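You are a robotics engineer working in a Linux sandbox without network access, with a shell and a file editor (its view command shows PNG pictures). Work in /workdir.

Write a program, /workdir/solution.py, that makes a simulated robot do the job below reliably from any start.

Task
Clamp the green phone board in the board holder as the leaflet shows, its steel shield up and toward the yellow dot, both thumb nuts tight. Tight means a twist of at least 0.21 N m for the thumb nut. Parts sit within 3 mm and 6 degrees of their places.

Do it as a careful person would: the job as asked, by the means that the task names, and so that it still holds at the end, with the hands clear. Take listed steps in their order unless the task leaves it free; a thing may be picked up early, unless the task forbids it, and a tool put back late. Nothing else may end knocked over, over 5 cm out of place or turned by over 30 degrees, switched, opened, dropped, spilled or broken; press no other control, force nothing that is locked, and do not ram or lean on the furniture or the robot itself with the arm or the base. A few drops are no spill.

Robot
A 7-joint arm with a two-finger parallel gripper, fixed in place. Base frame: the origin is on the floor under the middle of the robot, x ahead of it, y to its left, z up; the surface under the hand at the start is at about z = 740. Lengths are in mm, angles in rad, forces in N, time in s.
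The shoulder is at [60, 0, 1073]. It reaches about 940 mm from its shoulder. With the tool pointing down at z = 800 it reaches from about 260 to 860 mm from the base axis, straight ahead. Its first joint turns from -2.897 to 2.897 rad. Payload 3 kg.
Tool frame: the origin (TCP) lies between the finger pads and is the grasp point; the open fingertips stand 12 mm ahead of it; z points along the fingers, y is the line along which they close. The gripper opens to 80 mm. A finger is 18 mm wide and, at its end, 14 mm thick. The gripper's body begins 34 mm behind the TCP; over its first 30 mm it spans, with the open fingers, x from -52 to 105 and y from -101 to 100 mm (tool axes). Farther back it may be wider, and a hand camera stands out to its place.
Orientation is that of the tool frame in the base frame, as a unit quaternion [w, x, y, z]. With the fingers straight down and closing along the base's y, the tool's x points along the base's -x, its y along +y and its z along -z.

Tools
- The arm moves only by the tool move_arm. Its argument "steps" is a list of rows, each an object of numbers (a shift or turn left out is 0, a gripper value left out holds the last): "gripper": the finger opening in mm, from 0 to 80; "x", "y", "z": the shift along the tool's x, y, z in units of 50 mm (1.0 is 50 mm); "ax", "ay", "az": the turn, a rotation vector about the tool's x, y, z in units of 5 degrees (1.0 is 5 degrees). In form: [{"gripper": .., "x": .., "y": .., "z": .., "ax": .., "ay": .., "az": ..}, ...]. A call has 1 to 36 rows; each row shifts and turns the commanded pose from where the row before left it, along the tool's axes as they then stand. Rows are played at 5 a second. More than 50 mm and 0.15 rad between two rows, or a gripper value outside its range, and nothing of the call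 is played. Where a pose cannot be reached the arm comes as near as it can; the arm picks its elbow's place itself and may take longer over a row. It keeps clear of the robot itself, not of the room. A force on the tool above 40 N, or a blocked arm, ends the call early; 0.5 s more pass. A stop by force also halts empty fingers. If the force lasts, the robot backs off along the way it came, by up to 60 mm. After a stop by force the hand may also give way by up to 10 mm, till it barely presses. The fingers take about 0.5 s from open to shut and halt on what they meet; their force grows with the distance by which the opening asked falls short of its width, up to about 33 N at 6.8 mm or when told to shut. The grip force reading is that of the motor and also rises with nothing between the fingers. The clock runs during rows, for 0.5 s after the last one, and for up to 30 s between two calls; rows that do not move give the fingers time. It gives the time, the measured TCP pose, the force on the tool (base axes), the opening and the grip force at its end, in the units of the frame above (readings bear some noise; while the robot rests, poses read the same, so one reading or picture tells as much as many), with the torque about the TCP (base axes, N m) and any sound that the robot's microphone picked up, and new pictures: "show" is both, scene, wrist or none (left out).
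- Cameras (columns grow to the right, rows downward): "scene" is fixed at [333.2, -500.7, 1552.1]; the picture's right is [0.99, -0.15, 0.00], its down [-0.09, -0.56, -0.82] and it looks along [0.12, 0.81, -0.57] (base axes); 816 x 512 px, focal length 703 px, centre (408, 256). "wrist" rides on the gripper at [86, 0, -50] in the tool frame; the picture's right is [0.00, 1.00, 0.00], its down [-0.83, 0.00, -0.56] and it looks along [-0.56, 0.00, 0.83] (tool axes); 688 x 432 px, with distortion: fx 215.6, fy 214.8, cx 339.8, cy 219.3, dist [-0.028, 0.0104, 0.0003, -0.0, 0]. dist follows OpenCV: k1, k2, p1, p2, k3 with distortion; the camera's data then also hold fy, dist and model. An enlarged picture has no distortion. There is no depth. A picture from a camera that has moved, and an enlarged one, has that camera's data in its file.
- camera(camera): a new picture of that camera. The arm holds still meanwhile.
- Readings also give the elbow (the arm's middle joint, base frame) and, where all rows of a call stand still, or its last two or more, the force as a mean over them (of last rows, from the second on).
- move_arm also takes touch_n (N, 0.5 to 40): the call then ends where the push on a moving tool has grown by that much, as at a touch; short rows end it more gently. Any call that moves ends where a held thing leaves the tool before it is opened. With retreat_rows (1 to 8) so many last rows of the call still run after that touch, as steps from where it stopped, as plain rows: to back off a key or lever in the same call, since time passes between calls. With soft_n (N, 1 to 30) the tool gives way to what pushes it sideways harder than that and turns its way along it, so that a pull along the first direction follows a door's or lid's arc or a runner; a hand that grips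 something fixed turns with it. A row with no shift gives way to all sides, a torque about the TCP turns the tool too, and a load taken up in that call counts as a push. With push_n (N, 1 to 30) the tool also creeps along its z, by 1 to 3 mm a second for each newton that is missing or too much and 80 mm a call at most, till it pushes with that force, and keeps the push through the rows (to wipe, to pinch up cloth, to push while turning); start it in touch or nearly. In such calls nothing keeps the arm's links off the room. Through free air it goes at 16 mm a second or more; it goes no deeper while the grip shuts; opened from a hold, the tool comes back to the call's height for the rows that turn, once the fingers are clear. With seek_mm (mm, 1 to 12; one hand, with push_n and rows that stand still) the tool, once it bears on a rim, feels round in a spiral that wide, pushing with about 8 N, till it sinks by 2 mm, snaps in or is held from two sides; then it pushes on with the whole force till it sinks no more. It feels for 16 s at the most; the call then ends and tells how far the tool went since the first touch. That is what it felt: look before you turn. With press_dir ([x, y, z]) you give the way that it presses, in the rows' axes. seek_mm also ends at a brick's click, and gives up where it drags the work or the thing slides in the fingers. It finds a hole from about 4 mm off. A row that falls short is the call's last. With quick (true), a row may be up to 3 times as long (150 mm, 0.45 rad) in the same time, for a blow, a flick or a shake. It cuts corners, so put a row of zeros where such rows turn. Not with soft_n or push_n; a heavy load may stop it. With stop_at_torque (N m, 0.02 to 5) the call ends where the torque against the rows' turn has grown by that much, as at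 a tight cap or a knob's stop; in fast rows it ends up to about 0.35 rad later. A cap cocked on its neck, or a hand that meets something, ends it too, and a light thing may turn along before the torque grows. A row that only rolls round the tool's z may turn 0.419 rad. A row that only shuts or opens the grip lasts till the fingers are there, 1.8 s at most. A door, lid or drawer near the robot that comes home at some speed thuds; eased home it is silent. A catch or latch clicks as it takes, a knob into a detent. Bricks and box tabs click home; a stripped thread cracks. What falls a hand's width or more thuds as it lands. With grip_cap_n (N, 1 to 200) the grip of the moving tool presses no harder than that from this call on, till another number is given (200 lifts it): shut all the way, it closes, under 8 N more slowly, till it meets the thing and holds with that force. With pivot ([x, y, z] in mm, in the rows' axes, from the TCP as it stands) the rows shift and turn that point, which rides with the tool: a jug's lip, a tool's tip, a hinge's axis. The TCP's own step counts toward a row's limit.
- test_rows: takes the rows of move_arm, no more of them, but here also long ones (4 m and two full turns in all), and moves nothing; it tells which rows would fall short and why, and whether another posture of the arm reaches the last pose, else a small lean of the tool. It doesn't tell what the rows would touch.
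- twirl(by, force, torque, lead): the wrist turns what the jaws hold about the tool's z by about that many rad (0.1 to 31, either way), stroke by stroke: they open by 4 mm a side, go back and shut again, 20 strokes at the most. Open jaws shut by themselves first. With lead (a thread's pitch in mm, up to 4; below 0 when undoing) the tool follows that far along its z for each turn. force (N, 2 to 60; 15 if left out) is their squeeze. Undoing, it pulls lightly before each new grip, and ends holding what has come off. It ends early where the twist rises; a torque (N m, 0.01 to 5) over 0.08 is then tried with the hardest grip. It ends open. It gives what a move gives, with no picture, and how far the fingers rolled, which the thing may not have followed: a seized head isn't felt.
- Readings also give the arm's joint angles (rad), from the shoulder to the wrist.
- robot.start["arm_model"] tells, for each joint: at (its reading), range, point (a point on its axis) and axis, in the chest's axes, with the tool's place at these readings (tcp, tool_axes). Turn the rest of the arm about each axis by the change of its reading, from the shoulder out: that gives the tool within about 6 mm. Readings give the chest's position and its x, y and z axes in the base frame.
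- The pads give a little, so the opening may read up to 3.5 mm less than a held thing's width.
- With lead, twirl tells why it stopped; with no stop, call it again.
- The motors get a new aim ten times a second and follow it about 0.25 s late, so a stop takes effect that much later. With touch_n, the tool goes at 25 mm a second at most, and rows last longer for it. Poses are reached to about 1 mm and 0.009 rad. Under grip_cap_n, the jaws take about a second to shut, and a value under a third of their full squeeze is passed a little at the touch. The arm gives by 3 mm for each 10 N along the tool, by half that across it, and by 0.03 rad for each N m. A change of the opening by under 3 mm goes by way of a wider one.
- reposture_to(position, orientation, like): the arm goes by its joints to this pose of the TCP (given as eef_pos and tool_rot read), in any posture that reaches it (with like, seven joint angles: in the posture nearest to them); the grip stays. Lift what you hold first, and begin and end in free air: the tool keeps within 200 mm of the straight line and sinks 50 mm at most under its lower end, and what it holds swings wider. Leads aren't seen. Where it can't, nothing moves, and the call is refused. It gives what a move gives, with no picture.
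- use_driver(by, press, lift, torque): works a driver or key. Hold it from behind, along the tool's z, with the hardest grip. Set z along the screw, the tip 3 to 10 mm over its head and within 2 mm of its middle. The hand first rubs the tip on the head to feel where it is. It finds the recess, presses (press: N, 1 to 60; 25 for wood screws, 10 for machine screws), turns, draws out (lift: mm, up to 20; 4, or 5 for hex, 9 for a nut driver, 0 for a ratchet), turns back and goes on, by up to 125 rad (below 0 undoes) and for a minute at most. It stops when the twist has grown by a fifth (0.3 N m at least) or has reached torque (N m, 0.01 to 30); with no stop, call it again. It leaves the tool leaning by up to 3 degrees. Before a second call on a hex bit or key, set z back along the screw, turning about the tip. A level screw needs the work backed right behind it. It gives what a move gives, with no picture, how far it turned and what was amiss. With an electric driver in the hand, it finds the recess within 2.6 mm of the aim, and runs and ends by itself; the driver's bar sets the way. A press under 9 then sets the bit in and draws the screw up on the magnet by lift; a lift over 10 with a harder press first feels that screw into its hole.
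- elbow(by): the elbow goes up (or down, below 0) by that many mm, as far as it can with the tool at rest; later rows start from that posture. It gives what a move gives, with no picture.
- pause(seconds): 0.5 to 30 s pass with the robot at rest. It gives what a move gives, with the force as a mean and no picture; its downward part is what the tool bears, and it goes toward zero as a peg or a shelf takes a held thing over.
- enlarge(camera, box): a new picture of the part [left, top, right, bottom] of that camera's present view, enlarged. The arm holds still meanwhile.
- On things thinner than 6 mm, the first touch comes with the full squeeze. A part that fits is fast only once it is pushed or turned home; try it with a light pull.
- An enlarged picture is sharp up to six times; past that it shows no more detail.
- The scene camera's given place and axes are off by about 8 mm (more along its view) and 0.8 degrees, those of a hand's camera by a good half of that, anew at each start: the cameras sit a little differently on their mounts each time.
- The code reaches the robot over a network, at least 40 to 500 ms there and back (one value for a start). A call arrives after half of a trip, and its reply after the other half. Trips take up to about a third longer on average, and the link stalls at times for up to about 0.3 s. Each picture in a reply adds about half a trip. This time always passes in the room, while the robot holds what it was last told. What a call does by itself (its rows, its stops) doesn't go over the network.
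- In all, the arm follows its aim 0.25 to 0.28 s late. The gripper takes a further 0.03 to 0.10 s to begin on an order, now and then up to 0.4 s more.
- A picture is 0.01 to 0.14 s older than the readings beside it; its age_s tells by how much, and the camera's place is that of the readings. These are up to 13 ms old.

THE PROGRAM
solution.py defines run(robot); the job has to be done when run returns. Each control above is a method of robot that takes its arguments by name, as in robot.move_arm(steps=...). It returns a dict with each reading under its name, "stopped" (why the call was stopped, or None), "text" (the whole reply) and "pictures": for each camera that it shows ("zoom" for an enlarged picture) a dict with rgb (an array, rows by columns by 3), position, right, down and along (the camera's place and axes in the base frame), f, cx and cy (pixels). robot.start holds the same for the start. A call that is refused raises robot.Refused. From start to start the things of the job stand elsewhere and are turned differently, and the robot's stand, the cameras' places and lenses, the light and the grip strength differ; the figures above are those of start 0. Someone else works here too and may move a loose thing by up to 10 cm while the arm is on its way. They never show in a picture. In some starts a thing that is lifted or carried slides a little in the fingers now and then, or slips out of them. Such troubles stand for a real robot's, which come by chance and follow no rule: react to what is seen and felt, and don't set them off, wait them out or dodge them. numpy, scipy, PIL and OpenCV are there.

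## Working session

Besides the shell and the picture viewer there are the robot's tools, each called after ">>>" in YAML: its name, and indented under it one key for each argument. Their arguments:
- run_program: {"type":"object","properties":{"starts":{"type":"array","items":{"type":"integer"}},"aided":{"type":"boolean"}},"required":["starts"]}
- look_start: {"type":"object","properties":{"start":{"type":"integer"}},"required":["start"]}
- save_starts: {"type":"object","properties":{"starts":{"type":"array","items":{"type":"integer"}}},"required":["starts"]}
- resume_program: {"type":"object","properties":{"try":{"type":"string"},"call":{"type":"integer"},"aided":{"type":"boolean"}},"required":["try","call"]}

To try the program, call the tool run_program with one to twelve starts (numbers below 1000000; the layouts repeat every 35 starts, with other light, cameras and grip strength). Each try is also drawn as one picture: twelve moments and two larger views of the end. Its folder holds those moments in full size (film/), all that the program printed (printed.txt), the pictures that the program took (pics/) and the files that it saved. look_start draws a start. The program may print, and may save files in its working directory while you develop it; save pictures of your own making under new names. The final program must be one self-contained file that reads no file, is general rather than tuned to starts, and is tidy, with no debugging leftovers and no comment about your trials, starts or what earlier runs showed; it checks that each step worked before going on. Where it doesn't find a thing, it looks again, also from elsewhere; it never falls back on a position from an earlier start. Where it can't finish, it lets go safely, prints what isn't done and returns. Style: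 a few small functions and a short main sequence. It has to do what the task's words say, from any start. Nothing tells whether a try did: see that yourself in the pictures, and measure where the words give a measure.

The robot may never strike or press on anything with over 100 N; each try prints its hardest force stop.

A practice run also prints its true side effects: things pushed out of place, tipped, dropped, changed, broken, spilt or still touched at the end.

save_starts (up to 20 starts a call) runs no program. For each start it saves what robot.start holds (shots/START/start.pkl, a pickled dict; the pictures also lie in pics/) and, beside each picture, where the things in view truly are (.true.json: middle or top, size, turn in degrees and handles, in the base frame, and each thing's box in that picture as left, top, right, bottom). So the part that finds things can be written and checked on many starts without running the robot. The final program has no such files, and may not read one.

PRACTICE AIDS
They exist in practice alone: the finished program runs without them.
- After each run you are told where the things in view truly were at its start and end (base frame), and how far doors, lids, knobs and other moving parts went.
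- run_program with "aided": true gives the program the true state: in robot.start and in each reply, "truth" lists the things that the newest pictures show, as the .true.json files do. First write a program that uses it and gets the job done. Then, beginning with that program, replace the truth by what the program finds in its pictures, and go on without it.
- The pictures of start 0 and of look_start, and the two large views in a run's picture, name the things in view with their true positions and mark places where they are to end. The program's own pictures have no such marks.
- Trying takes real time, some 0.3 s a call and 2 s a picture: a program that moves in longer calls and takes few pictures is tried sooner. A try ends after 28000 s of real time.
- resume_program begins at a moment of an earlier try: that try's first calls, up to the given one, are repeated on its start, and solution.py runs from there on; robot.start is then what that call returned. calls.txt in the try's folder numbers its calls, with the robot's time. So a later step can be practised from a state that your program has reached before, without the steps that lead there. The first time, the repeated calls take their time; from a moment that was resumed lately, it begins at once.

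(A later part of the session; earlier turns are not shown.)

>>> run_program:
  starts: [35,36,37,38,39,40,41,42,43,44,53,54]

```text
start 35: the program ran to its end; ended at 767 s after 325 calls; force stops 0; side effects: none; picture: runs/019_start35/film.png
truly, at the start (base frame, mm): jaw block middle [255.0, 528.0, 749.0], turned -10.0 degrees; clamp bar middle [359.0, 294.0, 744.0], turned 85.0 degrees; jaw block middle [586.0, 541.0, 749.0], turned 48.0 degrees; clamp bar middle [689.0, 526.0, 744.0], turned -6.0 degrees; green phone board middle [505.0, 425.0, 755.0], turned 51.0 degrees; thumb nut middle [479.0, 518.0, 747.0], turned 121.0 degrees; thumb nut middle [403.0, 641.0, 747.0], turned -17.0 degrees; board holder leaflet middle [209.0, 716.0, 873.0], turned 43.0 degrees
truly, at the end (base frame, mm): jaw block middle [346.0, 474.0, 761.0], turned -135.0 degrees; clamp bar middle [446.0, 573.0, 770.0], turned 45.0 degrees; jaw block middle [445.0, 573.0, 761.0], turned 45.0 degrees; clamp bar middle [346.0, 474.0, 770.0], turned -133.0 degrees; green phone board middle [396.0, 523.0, 767.0], turned 45.0 degrees; thumb nut middle [345.0, 472.0, 780.0], turned -7.0 degrees; thumb nut middle [447.0, 574.0, 780.0], turned 172.0 degrees; board holder leaflet middle [209.0, 716.0, 873.0], turned 43.0 degrees
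[252  513.4] TWIST 0.302 ff 42.2
[319  756.8] TWIST 0.305 ff 41.7
[325  767.1] cpu 39

start 36: the program ran to its end; ended at 734 s after 313 calls; force stops 0; side effects: none; picture: runs/019_start36/film.png
truly, at the start (base frame, mm): jaw block middle [379.0, 591.0, 749.0], turned -69.0 degrees; clamp bar middle [436.0, 657.0, 744.0], turned 14.0 degrees; jaw block middle [697.0, 348.0, 749.0], turned -118.0 degrees; clamp bar middle [544.0, 339.0, 744.0], turned 140.0 degrees; green phone board middle [362.0, 473.0, 750.0], turned -49.0 degrees; thumb nut middle [622.0, 442.0, 747.0], turned 43.0 degrees; thumb nut middle [434.0, 511.0, 747.0], turned -19.0 degrees
truly, at the end (base frame, mm): jaw block middle [573.0, 474.0, 761.0], turned -47.0 degrees; clamp bar middle [474.0, 572.0, 770.0], turned 135.0 degrees; jaw block middle [474.0, 573.0, 761.0], turned 136.0 degrees; clamp bar middle [573.0, 473.0, 770.0], turned -45.0 degrees; green phone board middle [524.0, 524.0, 767.0], turned -45.0 degrees; thumb nut middle [574.0, 472.0, 780.0], turned 29.0 degrees; thumb nut middle [472.0, 574.0, 780.0], turned 60.0 degrees; board holder leaflet middle [697.0, 727.0, 873.0], turned -32.0 degrees
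[230  478.4] TWIST 0.312 ff 37.6
[307  724.8] TWIST 0.325 ff 37.5
[313  734.4] cpu 35

start 37: the program ran to its end; ended at 954 s after 437 calls; force stops 0; side effects: none; picture: runs/019_start37/film.png
truly, at the start (base frame, mm): jaw block middle [593.0, 645.0, 749.0], turned 57.0 degrees; clamp bar middle [555.0, 342.0, 744.0], turned 70.0 degrees; jaw block middle [734.0, 332.0, 749.0], turned -47.0 degrees; clamp bar middle [587.0, 261.0, 744.0], turned -47.0 degrees; green phone board middle [474.0, 407.0, 755.0], turned -48.0 degrees; thumb nut middle [548.0, 484.0, 747.0], turned 28.0 degrees; thumb nut middle [693.0, 391.0, 747.0], turned 174.0 degrees
truly, at the end (base frame, mm): jaw block middle [544.0, 572.0, 761.0], turned 135.0 degrees; clamp bar middle [643.0, 474.0, 770.0], turned -45.0 degrees; jaw block middle [644.0, 474.0, 761.0], turned -45.0 degrees; clamp bar middle [545.0, 572.0, 770.0], turned 135.0 degrees; green phone board middle [594.0, 523.0, 767.0], turned -45.0 degrees; thumb nut middle [543.0, 574.0, 780.0], turned -58.0 degrees; thumb nut middle [645.0, 472.0, 780.0], turned -145.0 degrees; board holder leaflet middle [829.0, 672.0, 873.0], turned -41.0 degrees
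Starting over: the clamp bar is not seen where it should be
[373  710.3] TWIST 0.348 ff 34.5
[431  943.0] TWIST 0.32 ff 41.9
[437  953.9] cpu 64

start 38: the program ran to its end; ended at 933 s after 391 calls; force stops 0; side effects: none; picture: runs/019_start38/film.png
truly, at the start (base frame, mm): jaw block middle [568.0, 522.0, 749.0], turned 3.0 degrees; clamp bar middle [597.0, 172.0, 744.0], turned 155.0 degrees; jaw block middle [787.0, 154.0, 749.0], turned -13.0 degrees; clamp bar middle [670.0, 255.0, 744.0], turned 100.0 degrees; green phone board middle [468.0, 297.0, 755.0], turned -38.0 degrees; thumb nut middle [695.0, 422.0, 747.0], turned -125.0 degrees; thumb nut middle [309.0, 422.0, 747.0], turned 105.0 degrees
truly, at the end (base frame, mm): jaw block middle [545.0, 431.0, 761.0], turned 135.0 degrees; clamp bar middle [643.0, 332.0, 770.0], turned -45.0 degrees; jaw block middle [644.0, 332.0, 761.0], turned -45.0 degrees; clamp bar middle [544.0, 431.0, 770.0], turned 135.0 degrees; green phone board middle [594.0, 382.0, 767.0], turned -45.0 degrees; thumb nut middle [645.0, 331.0, 780.0], turned -100.0 degrees; thumb nut middle [543.0, 433.0, 780.0], turned 83.0 degrees; board holder leaflet middle [791.0, 552.0, 873.0], turned -39.0 degrees
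Starting over: the fingers met something beside the phone board
Starting over: the phone board did not come along
Starting over: the phone board did not come along
Starting over: the clamp bar is not seen where it should be
[318  674.2] TWIST 0.373 ff 35.1
[385  921.9] TWIST 0.348 ff 29.4
[391  933.2] cpu 78

start 39: the program ran to its end; ended at 834 s after 409 calls; force stops 0; side effects: none; picture: runs/019_start39/film.png
truly, at the start (base frame, mm): jaw block middle [323.0, 469.0, 749.0], turned 55.0 degrees; clamp bar middle [218.0, 457.0, 744.0], turned 71.0 degrees; jaw block middle [599.0, 163.0, 749.0], turned 38.0 degrees; clamp bar middle [612.0, 480.0, 744.0], turned -103.0 degrees; green phone board middle [455.0, 281.0, 750.0], turned -37.0 degrees; thumb nut middle [520.0, 562.0, 747.0], turned -43.0 degrees; thumb nut middle [553.0, 231.0, 747.0], turned 161.0 degrees
truly, at the end (base frame, mm): jaw block middle [573.0, 403.0, 761.0], turned -46.0 degrees; clamp bar middle [573.0, 403.0, 770.0], turned -45.0 degrees; jaw block middle [474.0, 503.0, 761.0], turned 137.0 degrees; clamp bar middle [474.0, 502.0, 770.0], turned 135.0 degrees; green phone board middle [524.0, 453.0, 767.0], turned -45.0 degrees; thumb nut middle [472.0, 503.0, 780.0], turned 32.0 degrees; thumb nut middle [574.0, 402.0, 780.0], turned 177.0 degrees; board holder leaflet middle [745.0, 576.0, 873.0], turned -50.0 degrees
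[292  546.7] TWIST 0.29 ff 25.5
[403  822.2] TWIST 0.29 ff 26.1
[409  833.6] cpu 46

start 40: the program ran to its end; ended at 817 s after 474 calls; force stops 0; side effects: none; picture: runs/019_start40/film.png
truly, at the start (base frame, mm): jaw block middle [499.0, 696.0, 749.0], turned 132.0 degrees; clamp bar middle [302.0, 574.0, 744.0], turned 65.0 degrees; jaw block middle [604.0, 399.0, 749.0], turned -114.0 degrees; clamp bar middle [500.0, 318.0, 744.0], turned 15.0 degrees; green phone board middle [449.0, 417.0, 750.0], turned -55.0 degrees; thumb nut middle [383.0, 668.0, 747.0], turned -58.0 degrees; thumb nut middle [268.0, 669.0, 747.0], turned -159.0 degrees
truly, at the end (base frame, mm): jaw block middle [438.0, 608.0, 761.0], turned 135.0 degrees; clamp bar middle [438.0, 608.0, 770.0], turned 136.0 degrees; jaw block middle [537.0, 509.0, 761.0], turned -45.0 degrees; clamp bar middle [395.0, 504.0, 746.0], turned -46.0 degrees; green phone board middle [488.0, 559.0, 767.0], turned -45.0 degrees; thumb nut middle [383.0, 668.0, 747.0], turned -58.0 degrees; thumb nut middle [268.0, 669.0, 747.0], turned -159.0 degrees; board holder leaflet middle [710.0, 741.0, 873.0], turned -42.0 degrees
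Starting over: the jaw block is not seen where it should be
[473  811.5]   STOPPED move_arm stopped in row 15: the held thing left the tool; the commanded pose is now the measured one
Not done: a clamp bar is not in its place
[474  816.7] cpu 109

start 41: the program ran to its end; ended at 778 s after 383 calls; force stops 0; side effects: none; picture: runs/019_start41/film.png
truly, at the start (base frame, mm): jaw block middle [625.0, 559.0, 749.0], turned 75.0 degrees; clamp bar middle [454.0, 437.0, 744.0], turned -33.0 degrees; jaw block middle [784.0, 310.0, 749.0], turned -145.0 degrees; clamp bar middle [668.0, 257.0, 744.0], turned -76.0 degrees; green phone board middle [557.0, 314.0, 755.0], turned -64.0 degrees; thumb nut middle [521.0, 560.0, 747.0], turned 163.0 degrees; thumb nut middle [790.0, 219.0, 747.0], turned 174.0 degrees
truly, at the end (base frame, mm): jaw block middle [580.0, 466.0, 761.0], turned 135.0 degrees; clamp bar middle [679.0, 367.0, 770.0], turned -45.0 degrees; jaw block middle [679.0, 368.0, 761.0], turned -45.0 degrees; clamp bar middle [580.0, 467.0, 770.0], turned 135.0 degrees; green phone board middle [630.0, 417.0, 767.0], turned -45.0 degrees; thumb nut middle [680.0, 366.0, 780.0], turned 171.0 degrees; thumb nut middle [579.0, 468.0, 780.0], turned -148.0 degrees; board holder leaflet middle [830.0, 595.0, 873.0], turned -40.0 degrees
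[269  497.9] TWIST 0.3 ff 27.0
[377  766.9] TWIST 0.288 ff 27.1
[383  777.5] cpu 35

start 42: the program ran to its end; ended at 868 s after 389 calls; force stops 0; side effects: none; picture: runs/019_start42/film.png
truly, at the start (base frame, mm): jaw block middle [416.0, 692.0, 749.0], turned 99.0 degrees; clamp bar middle [309.0, 567.0, 744.0], turned -175.0 degrees; jaw block middle [518.0, 321.0, 749.0], turned 139.0 degrees; clamp bar middle [682.0, 448.0, 744.0], turned 162.0 degrees; green phone board middle [450.0, 444.0, 752.0], turned -33.0 degrees; thumb nut middle [267.0, 525.0, 747.0], turned -114.0 degrees; thumb nut middle [567.0, 561.0, 747.0], turned -125.0 degrees
truly, at the end (base frame, mm): jaw block middle [537.0, 509.0, 761.0], turned -46.0 degrees; clamp bar middle [438.0, 608.0, 770.0], turned 135.0 degrees; jaw block middle [438.0, 608.0, 761.0], turned 136.0 degrees; clamp bar middle [537.0, 509.0, 770.0], turned -46.0 degrees; green phone board middle [488.0, 559.0, 767.0], turned -45.0 degrees; thumb nut middle [539.0, 508.0, 780.0], turned 31.0 degrees; thumb nut middle [437.0, 609.0, 780.0], turned 95.0 degrees; board holder leaflet middle [698.0, 756.0, 873.0], turned -36.0 degrees
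[281  572.3] TWIST 0.245 ff 22.2
[383  855.5] TWIST 0.225 ff 21.8
[389  868.0] cpu 42

start 43: the program ran to its end; ended at 786 s after 382 calls; force stops 0; side effects: none; picture: runs/019_start43/film.png
truly, at the start (base frame, mm): jaw block middle [714.0, 364.0, 749.0], turned -101.0 degrees; clamp bar middle [350.0, 528.0, 744.0], turned -101.0 degrees; jaw block middle [606.0, 149.0, 749.0], turned 112.0 degrees; clamp bar middle [483.0, 534.0, 744.0], turned -99.0 degrees; green phone board middle [491.0, 255.0, 751.0], turned -38.0 degrees; thumb nut middle [525.0, 367.0, 747.0], turned -56.0 degrees; thumb nut middle [356.0, 427.0, 747.0], turned 122.0 degrees
truly, at the end (base frame, mm): jaw block middle [608.0, 368.0, 761.0], turned -45.0 degrees; clamp bar middle [608.0, 368.0, 770.0], turned -45.0 degrees; jaw block middle [510.0, 467.0, 761.0], turned 135.0 degrees; clamp bar middle [509.0, 467.0, 770.0], turned 135.0 degrees; green phone board middle [559.0, 417.0, 767.0], turned -45.0 degrees; thumb nut middle [508.0, 468.0, 780.0], turned -156.0 degrees; thumb nut middle [610.0, 366.0, 780.0], turned -33.0 degrees; board holder leaflet middle [748.0, 600.0, 873.0], turned -40.0 degrees
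[277  512.4] TWIST 0.252 ff 24.2
[376  774.2] TWIST 0.302 ff 23.7
[382  785.9] cpu 38

start 44: the program ran to its end; ended at 820 s after 348 calls; force stops 0; side effects: none; picture: runs/019_start44/film.png
truly, at the start (base frame, mm): jaw block middle [378.0, 704.0, 749.0], turned 88.0 degrees; clamp bar middle [521.0, 724.0, 744.0], turned -76.0 degrees; jaw block middle [599.0, 313.0, 749.0], turned -49.0 degrees; clamp bar middle [503.0, 340.0, 744.0], turned 135.0 degrees; green phone board middle [427.0, 483.0, 755.0], turned -39.0 degrees; thumb nut middle [533.0, 480.0, 747.0], turned -19.0 degrees; thumb nut middle [291.0, 548.0, 747.0], turned -156.0 degrees
truly, at the end (base frame, mm): jaw block middle [473.0, 643.0, 761.0], turned 135.0 degrees; clamp bar middle [573.0, 544.0, 770.0], turned -45.0 degrees; jaw block middle [573.0, 544.0, 761.0], turned -45.0 degrees; clamp bar middle [474.0, 644.0, 770.0], turned 135.0 degrees; green phone board middle [523.0, 593.0, 767.0], turned -45.0 degrees; thumb nut middle [574.0, 543.0, 780.0], turned 29.0 degrees; thumb nut middle [472.0, 645.0, 780.0], turned 173.0 degrees; board holder leaflet middle [771.0, 728.0, 873.0], turned -35.0 degrees
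Starting over: the jaw block is not seen where it should be
[276  566.9] TWIST 0.352 ff 40.8
[342  809.0] TWIST 0.38 ff 41.2
[348  819.9] cpu 55

start 53: the program ran to its end; ended at 745 s after 328 calls; force stops 0; side effects: none; picture: runs/019_start53/film.png
truly, at the start (base frame, mm): jaw block middle [458.0, 491.0, 749.0], turned 53.0 degrees; clamp bar middle [554.0, 575.0, 744.0], turned 133.0 degrees; jaw block middle [709.0, 386.0, 749.0], turned 158.0 degrees; clamp bar middle [554.0, 398.0, 744.0], turned -15.0 degrees; green phone board middle [418.0, 363.0, 752.0], turned -48.0 degrees; thumb nut middle [389.0, 608.0, 747.0], turned -180.0 degrees; thumb nut middle [289.0, 509.0, 747.0], turned 4.0 degrees
truly, at the end (base frame, mm): jaw block middle [573.0, 473.0, 761.0], turned -45.0 degrees; clamp bar middle [474.0, 572.0, 770.0], turned 135.0 degrees; jaw block middle [474.0, 573.0, 761.0], turned 135.0 degrees; clamp bar middle [573.0, 474.0, 770.0], turned -45.0 degrees; green phone board middle [523.0, 523.0, 767.0], turned -45.0 degrees; thumb nut middle [472.0, 574.0, 780.0], turned 146.0 degrees; thumb nut middle [574.0, 472.0, 780.0], turned -40.0 degrees; board holder leaflet middle [774.0, 646.0, 873.0], turned -47.0 degrees
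[248  491.9] TWIST 0.318 ff 39.1
[322  735.0] TWIST 0.378 ff 39.0
[328  745.1] cpu 51

start 54: the program ran to its end; ended at 836 s after 396 calls; force stops 0; side effects: none; picture: runs/019_start54/film.png
truly, at the start (base frame, mm): jaw block middle [324.0, 587.0, 749.0], turned 13.0 degrees; clamp bar middle [296.0, 486.0, 744.0], turned -133.0 degrees; jaw block middle [661.0, 470.0, 749.0], turned -160.0 degrees; clamp bar middle [717.0, 361.0, 744.0], turned -86.0 degrees; green phone board middle [379.0, 441.0, 754.0], turned -76.0 degrees; thumb nut middle [419.0, 713.0, 747.0], turned -24.0 degrees; thumb nut middle [563.0, 231.0, 747.0], turned 119.0 degrees
truly, at the end (base frame, mm): jaw block middle [573.0, 474.0, 761.0], turned -46.0 degrees; clamp bar middle [474.0, 572.0, 770.0], turned 134.0 degrees; jaw block middle [474.0, 573.0, 761.0], turned 135.0 degrees; clamp bar middle [573.0, 474.0, 770.0], turned -45.0 degrees; green phone board middle [524.0, 524.0, 767.0], turned -45.0 degrees; thumb nut middle [574.0, 472.0, 780.0], turned -3.0 degrees; thumb nut middle [472.0, 574.0, 780.0], turned 149.0 degrees; board holder leaflet middle [683.0, 730.0, 873.0], turned -40.0 degrees
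Starting over: the thumb nut is not seen where it should be
[287  555.0] TWIST 0.28 ff 25.8
[390  824.4] TWIST 0.245 ff 26.8
[396  835.8] cpu 48
```

```bash
cd /workdir; ls; ls runs | tail -20; wc -l src/*; cat tools/lg.sh; cat tools/build.sh
```

```text
pics
runs
shots
solution.py
src
start0
tools
view
017_start14
017_start17
017_start2
017_start6
018_start14
018_start17
018_start3
018_start6
019_start35
019_start36
019_start37
019_start38
019_start39
019_start40
019_start41
019_start42
019_start43
019_start44
019_start53
019_start54
   65 src/a_geom.py
   85 src/b_view.py
  102 src/c_shape.py
   61 src/c_things.py
  118 src/d_fit.py
  126 src/e_arm.py
  196 src/f_bench.py
   93 src/g_plan.py
  119 src/h_hand.py
   99 src/i_nut.py
 1064 total
#!/bin/sh
# lg.sh run from to
awk -v a=$2 -v b=$3 '{ if (match($0,/^\[ *[0-9]+/)) { n=substr($0,2,RLENGTH-1)+0 } if (n>=a && n<=b) print }' /workdir/runs/$1/log.txt | uniq | sed -e 's/stopped in row \([0-9]*\): the force on the tool changed by.*/touch \1/' -e 's/  */ /g' -e 's/array//g' -e 's/\. / /g' | cut -c1-${4:-200}
#!/bin/sh
cd /workdir; cat src/*.py > solution.py; [ "$1" = dev ] && cat tools/wrap.py >> solution.py; python -c "import solution" && wc -l solution.py; rm -rf __pycache__
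```

```bash
cd /workdir; cat src/a_geom.py src/b_view.py src/c_shape.py src/c_things.py src/d_fit.py
```

```text
import contextlib
import functools
import itertools
from typing import NamedTuple

import cv2
import numpy as np
from scipy.spatial.transform import Rotation

TABLE_Z = 740.0
SHOULDER = np.array([60.0, 0.0, 1073.0])


# ---------------------------------------------------------------- poses (4 x 4, mm)

def pose(shift=(0, 0, 0), turn=(0, 0, 0)):
    T = np.eye(4)
    T[:3, :3] = cv2.Rodrigues(np.array(turn, float))[0]
    T[:3, 3] = shift
    return T


def flat(x=0.0, y=0.0, z=0.0, yaw=0.0):
    return pose((x, y, z), (0, 0, yaw))


def inv(T):
    return np.linalg.inv(T)


def apply(T, points):
    return np.asarray(points) @ T[:3, :3].T + T[:3, 3]


def turn_of(T):
    return Rotation.from_matrix(T[:3, :3]).as_rotvec()


def yaw_of(T):
    return np.arctan2(T[1, 0], T[0, 0])


def tilt_of(T):
    return np.arccos(np.clip(T[2, 2], -1, 1))


def apart(A, B):
    return np.linalg.norm(A[:3, 3] - B[:3, 3])


def alike(A, B, within):
    return apart(A, B) < within and np.linalg.norm(turn_of(inv(A) @ B)) < 0.2


def raised(T, height):
    return flat(z=height) @ T


def unit(v):
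    return v / np.maximum(np.linalg.norm(v, axis=-1, keepdims=True), 1e-9)


CAMERA_IN_TOOL = pose((86.2, 0, -51.6), (0, -0.597, 0)) @ flat(yaw=np.pi / 2)


# ---------------------------------------------------------------- pictures

class View:
    """A picture with its camera; mount corrects the camera's reported pose."""

    def __init__(self, picture, mount=np.eye(4), opening=80):
        self.picture, self.mount, self.opening = picture, mount, opening
        self.reported = np.eye(4)
        axes = np.column_stack([picture["right"], picture["down"], picture["along"]])
        self.reported[:3, :3] = Rotation.from_matrix(axes).as_matrix()
        self.reported[:3, 3] = picture["position"]
        self.image = (picture["rgb"].astype(np.float32) / 128) ** 2.2 + 0.04
        self.size = np.array(self.image.shape[1::-1])

    @property
    def camera(self):
        return self.reported @ self.mount

    def project(self, points):
        p = self.picture
        local = apply(inv(self.camera), points)
        x, y = np.moveaxis(local[..., :2] / np.maximum(local[..., 2:], 1e-3), -1, 0)
        k1, k2, p1, p2, k3 = p.get("dist", np.zeros(5))
        r2 = np.minimum(x * x + y * y, 9)
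        radial = 1 + r2 * (k1 + r2 * (k2 + r2 * k3))
        x, y = x * radial + 2 * p1 * x * y + p2 * (r2 + 2 * x * x), y * radial + 2 * p2 * x * y + p1 * (r2 + 2 * y * y)
        return np.stack([p["f"] * x + p["cx"], p.get("fy", p["f"]) * y + p["cy"]], -1)

    def shows(self, pixels, margin=0):
        return np.all((pixels > margin) & (pixels < self.size - margin), -1)

    def sample(self, pixels):
        at = np.clip(pixels - 0.5, -10, 10000).astype(np.float32)
        return cv2.remap(self.image, at[..., 0], at[..., 1], cv2.INTER_LINEAR, borderMode=cv2.BORDER_REPLICATE)


class TopMap:
    """A picture redrawn as seen from above at one height, sorted by colour against the table's."""

    def __init__(self, view, middle, half, z, step):
        self.z, self.step, self.corner = z, step, np.asarray(middle[:2]) - half
        ticks = np.arange(0, 2 * half, step)
        self.points = np.stack(np.broadcast_arrays(*np.meshgrid(ticks, ticks), 0), -1) + [*self.corner, z]
        pixels = view.project(self.points)
        self.seen = view.shows(pixels)
        r, g, b = np.moveaxis(np.log(view.sample(pixels)), -1, 0) / 2.2
        greenish = self.seen & (r - g < -0.04) & (r - g > -0.45) & (b - g < 0.03) & (b - g > -0.4)
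        table = [np.median(c[greenish]) if greenish.any() else 0 for c in (r - g, b - g, g)]
        red, blue, light = r - g - table[0], b - g - table[1], g - table[2]
        colours = {
            "table": (np.hypot(red, blue) < 0.1) & (light > -0.7),
            "blue": (blue > 0.36) & (blue - red > 0.42),
            "brass": (blue < -0.3) & (red > 0.1),
            "green": (red < -0.22) & (blue < 0.1),
            "grey": (red > 0.04) & (blue > 0.02) & (red + blue > 0.17) & (abs(red - blue) < 0.25),
            "black": (light < -0.45) & (red > 0.0) & (blue > 0.0) & (abs(red - blue) < 0.25)}
        near_green = cv2.blur(colours["green"].astype(np.float32), 2 * (int(70 / step),)) > 0.06
        colours["green"] = near_green & ~(colours["table"] | colours["black"] | colours["blue"])
        self.masks = {name: (mask & self.seen).astype(np.float32) for name, mask in colours.items()}

    def at(self, mask, points):
        cell = np.clip(np.round((points[..., :2] - self.corner) / self.step).astype(int), 0, len(mask) - 1)
        return mask[cell[..., 1], cell[..., 0]]

    def share(self, mask, size, yaw, ring=0.0):
        """For each place, how much of a rectangle there (or of a ring round it) the mask covers."""
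        reach = int((np.hypot(*size) / 2 + 1.5 * ring) / self.step) + 1
        x, y = np.meshgrid(*2 * [np.arange(-reach, reach + 1) * self.step])
        c, s = np.cos(yaw), np.sin(yaw)
        beyond = np.maximum(abs(c * x + s * y) - size[0] / 2, abs(c * y - s * x) - size[1] / 2)
        kernel = ((beyond > ring / 3) & (beyond < ring) if ring else beyond < 0).astype(np.float32)
        return cv2.filter2D(mask, -1, kernel / kernel.sum(), borderType=cv2.BORDER_CONSTANT)

    def rectangles(self, inside, outside, size, count, turns=24):
        """The best matches of a rectangle, as (score, pose)."""
        yaws = np.arange(turns) * np.pi / turns
        scores = np.array([self.share(inside, size, a) * self.share(outside, size, a, 9 + self.step) for a in yaws])
        best, found = scores.max(0), []
        for _ in range(count):
            row, col = np.unravel_index(best.argmax(), best.shape)
            found.append((best[row, col], flat(*self.points[row, col], yaws[scores[:, row, col].argmax()])))
            best[np.linalg.norm(self.points - self.points[row, col], axis=-1) < 0.9 * min(size)] = -1
        return found


# ---------------------------------------------------------------- shapes

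def box(x0, x1, y0, y1, z0, z1):
    return np.array([(x0, y0), (x1, y0), (x1, y1), (x0, y1)], float), z0, z1


def polygon(x, y, radius, sides, z0, z1):
    a = (np.arange(sides) + 0.5) * 2 * np.pi / sides
    return np.column_stack([x + radius * np.cos(a), y + radius * np.sin(a)]), z0, z1


class Shape:
    """Upright convex prisms. Those in `drawn`, and the level circles (x, y, z, radius, 1 or -1 for facing up or down),
    give the edges sought in pictures."""

    def __init__(self, drawn=(), plain=(), circles=(), spacing=1.5, rounding=0.5, bevelled=False):
        self.bevelled = bevelled
        self.faces = [self.planes(*prism) for prism in (*drawn, *plain)]
        edges = [self.without_seams(self.prism_edges(*prism, spacing, rounding)) for prism in drawn]
        edges += [self.circle_edges(*circle) for circle in circles]
        self.edges = np.concatenate(edges) if edges else None
        self.on_circle = np.concatenate([np.full(len(e), k >= len(drawn)) for k, e in enumerate(edges)] or [[]])
        self.skin = np.concatenate([self.prism_edges(*prism, np.ptp(prism[0]) ** 0.5 / 2, 0)[:, 0] for prism in (*drawn, *plain)])
        self.vertices = np.array([(*xy, z) for outline, *heights in (*drawn, *plain) for xy in outline for z in heights])
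        self.low, self.high = self.skin.min(0), self.skin.max(0)
        self.size, self.middle = self.high - self.low, (self.high + self.low) / 2
        self.corners = np.array(list(itertools.product(*zip(self.low, self.high))))

    @staticmethod
    def planes(outline, z0, z1):
        along = unit(np.roll(outline, -1, 0) - outline)
        normals = np.column_stack([along[:, 1], -along[:, 0], 0 * along[:, 0]])
        return np.vstack([normals, (0, 0, 1), (0, 0, -1)]), np.r_[(normals[:, :2] * outline).sum(1), z1, -z0]

    @classmethod
    def prism_edges(cls, outline, z0, z1, spacing, rounding):
        """Rows of (point, direction, normal of one face, normal of the other)."""
        normals, rows = cls.planes(outline, z0, z1)[0], []
        for k, (a, b) in enumerate(zip(outline, np.roll(outline, -1, 0))):
            lines = [((*a, z1), (*b, z1), normals[-2]), ((*a, z0), (*b, z0), normals[-1])]
            if rounding < 1:
                lines.append(((*a, z0), (*a, z1), normals[(k - 1) % len(outline)]))
            for start, end, other in lines:
                span = np.subtract(end, start)
                length = np.linalg.norm(span)
                rows += [(start + span * s / length, span / length, normals[k], other)
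                         for s in np.linspace(rounding, length - rounding, int(length / spacing) + 2)]
        return np.array(rows)

    def without_seams(self, edges):
        """Leaves out the edges where one prism goes on flush into the next."""
        filled = sum(self.distance(edges[:, 0] + a * edges[:, 2] + b * edges[:, 3]) < 0 for a in (-0.1, 0.1) for b in (-0.1, 0.1))
        return edges[(filled % 2 == 1) | ((edges[:, 2] * edges[:, 3]).sum(1) > 0.1)]

    @staticmethod
    def circle_edges(x, y, z, radius, side):
        angles = np.arange(28) * 2 * np.pi / 28
        return np.array([((x + radius * c, y + radius * s, z), (-s, c, 0), (0, 0, side), (0, 0, side))
                         for c, s in zip(np.cos(angles), np.sin(angles))])

    def distance(self, points):
        return np.min([(normals @ points.T - offsets[:, None]).max(0) for normals, offsets in self.faces], 0)

    def hides(self, points, eye, grown):
        hidden = np.zeros(len(points), bool)
        for normals, offsets in self.faces:
            rate = (eye - points) @ normals.T
            cross = (offsets + grown - points @ normals.T) / np.where(abs(rate) < 1e-9, 1e-9, rate)
            enter, leave = np.where(rate < 0, cross, 0).max(1), np.where(rate < 0, 1, cross).min(1)
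            hidden |= np.maximum(enter, 0) < np.minimum(leave, 1)
        return hidden


class Thing(NamedTuple):
    shape: Shape
    T: np.ndarray


def lowest(*things):
    """How far the lowest point of some things is above the table."""
    return min(apply(T, shape.vertices)[:, 2].min() for shape, T in things) - TABLE_Z


def gap(a, b):
    """The room between two things, below zero where they overlap."""
    a_in_b = inv(b.T) @ a.T
    corners = apply(a_in_b, a.shape.corners)
    coarse = np.maximum(corners.min(0) - b.shape.high, b.shape.low - corners.max(0)).max()
    if coarse > 20:
        return coarse
    return min(b.shape.distance(apply(a_in_b, a.shape.skin)).min(), a.shape.distance(apply(inv(a_in_b), b.shape.skin)).min())


@functools.cache
def hand_shape(opening, with_camera=True):
    w = opening / 2
    fingers = [box(-x, x, *sorted((side * (w + y0), side * (w + y1))), z0, z1) for side in (-1, 1) for x, y0, y1, z0, z1 in
               ((9, 0, 14.7, -6, 12), (9.5, 7, 21, -15, -6), (10.5, 10, 26, -34, -15))]
    body = [box(-30, 30, -104, 104, -130, -32), box(-55, -30, -18, 18, -85, -39), box(-50, 50, -50, 50, -260, -100)]
    return Shape(plain=fingers + body + [box(30, 108, -17, 17, -95, -32)] * with_camera)


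# ---------------------------------------------------------------- the holder and its parts

class Hold(NamedTuple):
    """A way to take a part between the pads."""
    frame: np.ndarray   # on the face that is to be up, with y across the pads
    width: float
    places: np.ndarray  # where along x the fingers may stand
    bites: tuple        # how far below that face the fingertips may reach


def holds(prism, bites, inset, widest=60, yaws=(0,)):
    """The holds on a box, from all its sides; where it stands tall, the fingers reach deeper."""
    outline, z0, z1 = prism
    low, high, found = np.r_[outline.min(0), z0], np.r_[outline.max(0), z1], []
    for yaw, turn in itertools.product(yaws, Rotation.create_group("O")):
        length, width, height = abs((high - low) @ turn.as_matrix())
        frame, end = flat(yaw=yaw) @ pose((low + high) / 2, turn.as_rotvec()) @ flat(z=height / 2), max(0, length / 2 - inset)
        if 20 < width < widest:
            found.append(Hold(frame, width, np.linspace(-end, end, 1 + 2 * int(np.ceil(end / 7))), bites if height < 20 else (21, 19)))
    return found


class Part(Shape):
    """A loose part. lookalikes: turns that look the same from afar; entry: its height over the base where it starts into
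    its seat; flips and sides: the turns that lay it on its top and stand it on a side."""

    def __init__(self, name, colour, lookalikes, entry, flips, sides, ways, **shape):
        super().__init__(**shape)
        self.name, self.colour, self.lookalikes, self.entry = name, colour, np.radians(lookalikes), entry
        self.flips, self.sides, self.holds = np.radians(flips), np.radians(sides), ways


def bores(top):
    return [(x, 0, z, radius, side) for x, radius in ((2, 3.35), (18, 2.85)) for z, side in ((top, 1), (0, -1))]


BASE_Z, STUD_X, STUD_TOP = TABLE_Z + 12, 72.0, 35.0
BASE = Shape([box(-111.8, 111.8, -39.85, 39.85, -12, -0.2)],
             [polygon(side * x, 0, r, 6, 0, h) for side in (-1, 1) for x, r, h in ((STUD_X, 3.3, STUD_TOP), (88, 2.8, 24))],
             [(x, y, 0.3, 2.7, 1) for x in (-104.3, 104.3) for y in (-32, 32)], spacing=3, rounding=4, bevelled=True)
STAND = Shape([box(-44.9, 44.9, -33.9, 33.9, 0, 3), box(-38, -30, -30, 30, 3, 12), box(30, 38, -30, 30, 3, 12)], spacing=2.5, rounding=2)
LEAFLET = Shape(plain=[box(-330, 330, -7, 150, 0, 310)])
SHIELD = box(-39.9, -8.2, -19.8, 19.9, 1.6, 4.4)

BLOCK = Part("jaw block", "blue", (0, 90, 180, 270), STUD_TOP, [(0, 173, 0)], [(0, 90, 0), (0, -90, 0), (90, 0, 0), (-90, 0, 0)],
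             holds(box(-25, 25, -28.9, 28.9, 0, 12.1), (10.5, 7), 8),
             drawn=[box(-14.5, 25, -28.9, 28.9, 0, 13.6), box(-25, -14.5, -28.9, 28.9, 0, 12.1)], circles=bores(13.6),
             plain=[box(x0, x1, *sorted((side * y, side * 28.9)), 12, 18) for side in (-1, 1) for x0, x1, y in ((-25, -14.5, 25.5), (-14.5, -10, 15))])
BOARD = Part("phone board", "green", (0, 180), 18, [(180, 0, 0)], [],
             holds(box(-55, 55, -25, 25, 0, 1.6), (9, 7, 4.8), 13) + holds(SHIELD, (4,), 6, widest=35),
             drawn=[box(-55, 55, -25, 25, 1.3, 1.6), SHIELD, box(0, 15, -1.9, 13, 1.6, 3), box(24.1, 38, 6.1, 18.9, 1.6, 5.5),
                    box(22.1, 39.9, -19.9, -4.1, 1.6, 3.7)], plain=[box(-55, 55, -25, 25, 0, 1.3)], spacing=2.5)
BAR = Part("clamp bar", "black", (0, 180), STUD_TOP, [], [(90, 0, 0), (0, 90, 0), (0, -90, 0)],
           holds(box(-23.9, 23.9, -11.9, 11.9, 0, 8), (6.5, 4), 5),
           drawn=[box(-23.9, 23.9, -11.9, 11.9, 0, 8)], circles=bores(8), rounding=3)
NUT = Part("thumb nut", "brass", (0, 10, 20), STUD_TOP, [(180, 0, 0)], [(90, 0, 0)],
           holds(box(-13.5, 13.5, -13.5, 13.5, 5, 14), (12, 7.5), 7.5, yaws=np.radians((0, 30, 60))),
           drawn=[polygon(0, 0, 14, 12, 5, 13.9)], plain=[polygon(0, 0, 8, 12, 0, 5)],
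           circles=[(0, 0, 14, 3.35, 1), (0, 0, 0, 3.35, -1), (0, 0, 0, 8, -1)], rounding=0.9)


# ---------------------------------------------------------------- fitting shapes to pictures

class Fit(NamedTuple):
    T: np.ndarray
    outline: float      # share of the visible edges that the picture shows
    circles: float      # the same for holes and marks; where none show, a little less than the outline's
    evidence: float     # edge points met less those missed
    mount: np.ndarray


def visible_edges(view, shape, T, others):
    eye = apply(inv(T), view.camera[:3, 3])
    points = shape.edges[:, 0]
    facing = np.einsum("nk,nfk->nf", unit(eye - points), shape.edges[:, 2:])
    keep = (facing.max(1) > 0.05) & view.shows(view.project(apply(T, points)), 4) & ~shape.hides(points, eye, -0.1)
    if shape.bevelled:
        keep &= shape.on_circle | ((facing[:, 0] < 0.05) & (points[:, 2] > shape.low[2]))
    hand = Thing(hand_shape(view.opening, False), view.reported @ inv(CAMERA_IN_TOOL))
    for other in (*others, hand):
        there = inv(other.T) @ T
        keep &= ~other.shape.hides(apply(there, points), apply(there, eye), 0.4)
        if other.shape is BASE:
            keep &= ~shape.on_circle | (BASE.distance(apply(there, points)) > 3)
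    return keep


def edge_candidates(view, points, directions, reach):
    """Across each projected edge point, the four best steps in colour: their offsets (mm) and strengths."""
    pixels = view.project(points)
    along = unit(view.project(points + 0.1 * directions) - pixels)
    across = along[:, ::-1] * [-1, 1]
    scale = view.picture["f"] / apply(inv(view.camera), points)[:, 2]
    step = np.maximum(reach * scale / 24, 0.3)
    line = pixels[:, None] + (np.arange(-26, 27) * step[:, None])[..., None] * across[:, None]
    half = (np.maximum(step, 0.9)[:, None] * across)[:, None]
    left, right = (sum(view.sample(line + k * along[:, None] + side * half) for k in (-2, -1, 0, 1, 2)) for side in (-1, 1))
    g = np.linalg.norm((right - left) / (right + left).mean(1, keepdims=True), axis=-1)
    before, middle, after = g[:, :-2], g[:, 1:-1], g[:, 2:]
    peaks = np.where((middle > before) & (middle >= after), middle, 0)
    offsets = np.arange(-25, 26) + 0.5 * (before - after) / np.minimum(before - 2 * middle + after, -1e-6)
    best = np.argsort(-peaks, axis=1)[:, :4]
    peaks = np.take_along_axis(peaks, best, 1)
    strengths = peaks ** 2 / (peaks ** 2 + 0.07 ** 2) * (0.6 + 0.4 * peaks / (peaks[:, :1] + 1e-6))
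    return pixels, across / scale[:, None], np.take_along_axis(offsets, best, 1) * (step / scale)[:, None], strengths, scale


def agreement(offsets, strengths, predicted, tolerance):
    """For each trial and edge point, the best candidate's weight and its offset."""
    weights = strengths * np.exp(-0.5 * ((offsets - predicted[..., None]) / tolerance[:, None]) ** 2)
    best = weights.argmax(-1)[..., None]
    return np.take_along_axis(weights, best, -1)[..., 0], np.take_along_axis(np.broadcast_to(offsets, weights.shape), best, -1)[..., 0]


def fit(shape, T, views, spread, reaches, others=(), mount_spread=None):
    """Moves a shape from T till its edges lie on the pictures'. spread: how far off T may be (3 shifts, 3 turns, own axes)."""
    spread = np.r_[spread, mount_spread] if mount_spread is not None else np.array(spread, float)
    mount, x, random = views[0].mount, np.zeros(len(spread)), np.random.default_rng(0)

    def placed(x):
        v = x * spread
        if len(v) > 6:
            for view in views:
                view.mount = mount @ pose(v[6:9], v[9:])
        return T @ pose(v[:3], v[3:6])

    for level, reach in enumerate(reaches):
        rows = []
        for view in views:
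            now = placed(x)
            keep = visible_edges(view, shape, now, others)
            if keep.sum() < 12:
                continue
            points = shape.edges[keep, 0]
            pixels, across, offsets, strengths, scale = edge_candidates(view, apply(now, points), shape.edges[keep, 1] @ now[:3, :3].T, reach)
            slopes = [((view.project(apply(placed(x + 0.01 * e), points)) - pixels) * across).sum(1) * 100 for e in np.eye(len(x))]
            rows.append((np.transpose(slopes), offsets, strengths, scale, shape.on_circle[keep]))
        if not rows:
            return Fit(placed(0 * x), 0.0, 0.0, 0.0, mount)
        slopes, offsets, strengths, scale, on_circle = map(np.concatenate, zip(*rows))
        trials = np.zeros((1, len(x)))
        if level == 0:
            scatter = np.minimum(1, 0.4 * reach / (np.sqrt((slopes ** 2).mean(0)) + 1e-9))
            trials = np.vstack([trials, random.normal(size=(40, len(x))) * scatter])
        for share in (0.3, 0.2, 0.14, 0.1, 0.1):
            tolerance = np.maximum(share * reach, 0.8 / scale)
            weights, targets = agreement(offsets, strengths, trials @ slopes.T, tolerance)
            trust = weights / (4 * tolerance ** 2)
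            normal = (slopes.T * trust[:, None]) @ slopes + np.eye(len(x))
            trials = np.linalg.solve(normal, ((trust * targets) @ slopes - x)[..., None])[..., 0]
        best = trials[(weights.sum(1) - 0.5 * ((x + trials) ** 2).sum(1)).argmax()]
        x = x + best
    met = agreement(offsets, strengths, slopes @ best, np.maximum(0.3 + 0.2 * on_circle, 1.2 / scale))[0]
    outline = met[~on_circle].sum() / max((~on_circle).sum(), 20)
    circles = met[on_circle].mean() if on_circle.sum() > 13 else outline - 0.05
    return Fit(placed(x), outline, circles, (met - 0.45).sum(), views[0].mount)


def sunk(thing, others):
    """How deep a thing's edges or its middle lie in the table or in other things."""
    points = apply(thing.T, np.vstack([thing.shape.skin, thing.shape.middle]))
    return -min([lowest(thing)] + [shape.distance(apply(inv(T), points)).min() for shape, T in others])


def best_fit(shape, stages, view, others, axes=np.eye(4)):
    """Fits stage by stage, each (starts, spread along the axes, reaches), till a fit that is not upside down leaves
    no doubt. Returns the best convincing pose, or None; one that hangs in the air counts for less."""
    good = []
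    for starts, spread, reaches in stages:
        for T in starts:
            found = fit(shape, T, [view], np.sqrt(np.reshape(spread, (2, 3)) ** 2 @ (inv(axes) @ T)[:3, :3] ** 2).ravel(), reaches, others)
            match, depth = min(found.outline, found.circles), sunk(Thing(shape, found.T), others)
            if match > 0.58 and found.evidence > 20 and depth < 3.5:
                good.append((found.evidence * (1 if depth > -3.5 else 0.75), match, found.T))
        if any(match > 0.68 and tilt_of(T) < 2 for _, match, T in good):
            break
    return max(good, key=lambda option: option[0])[2] if good else None
```

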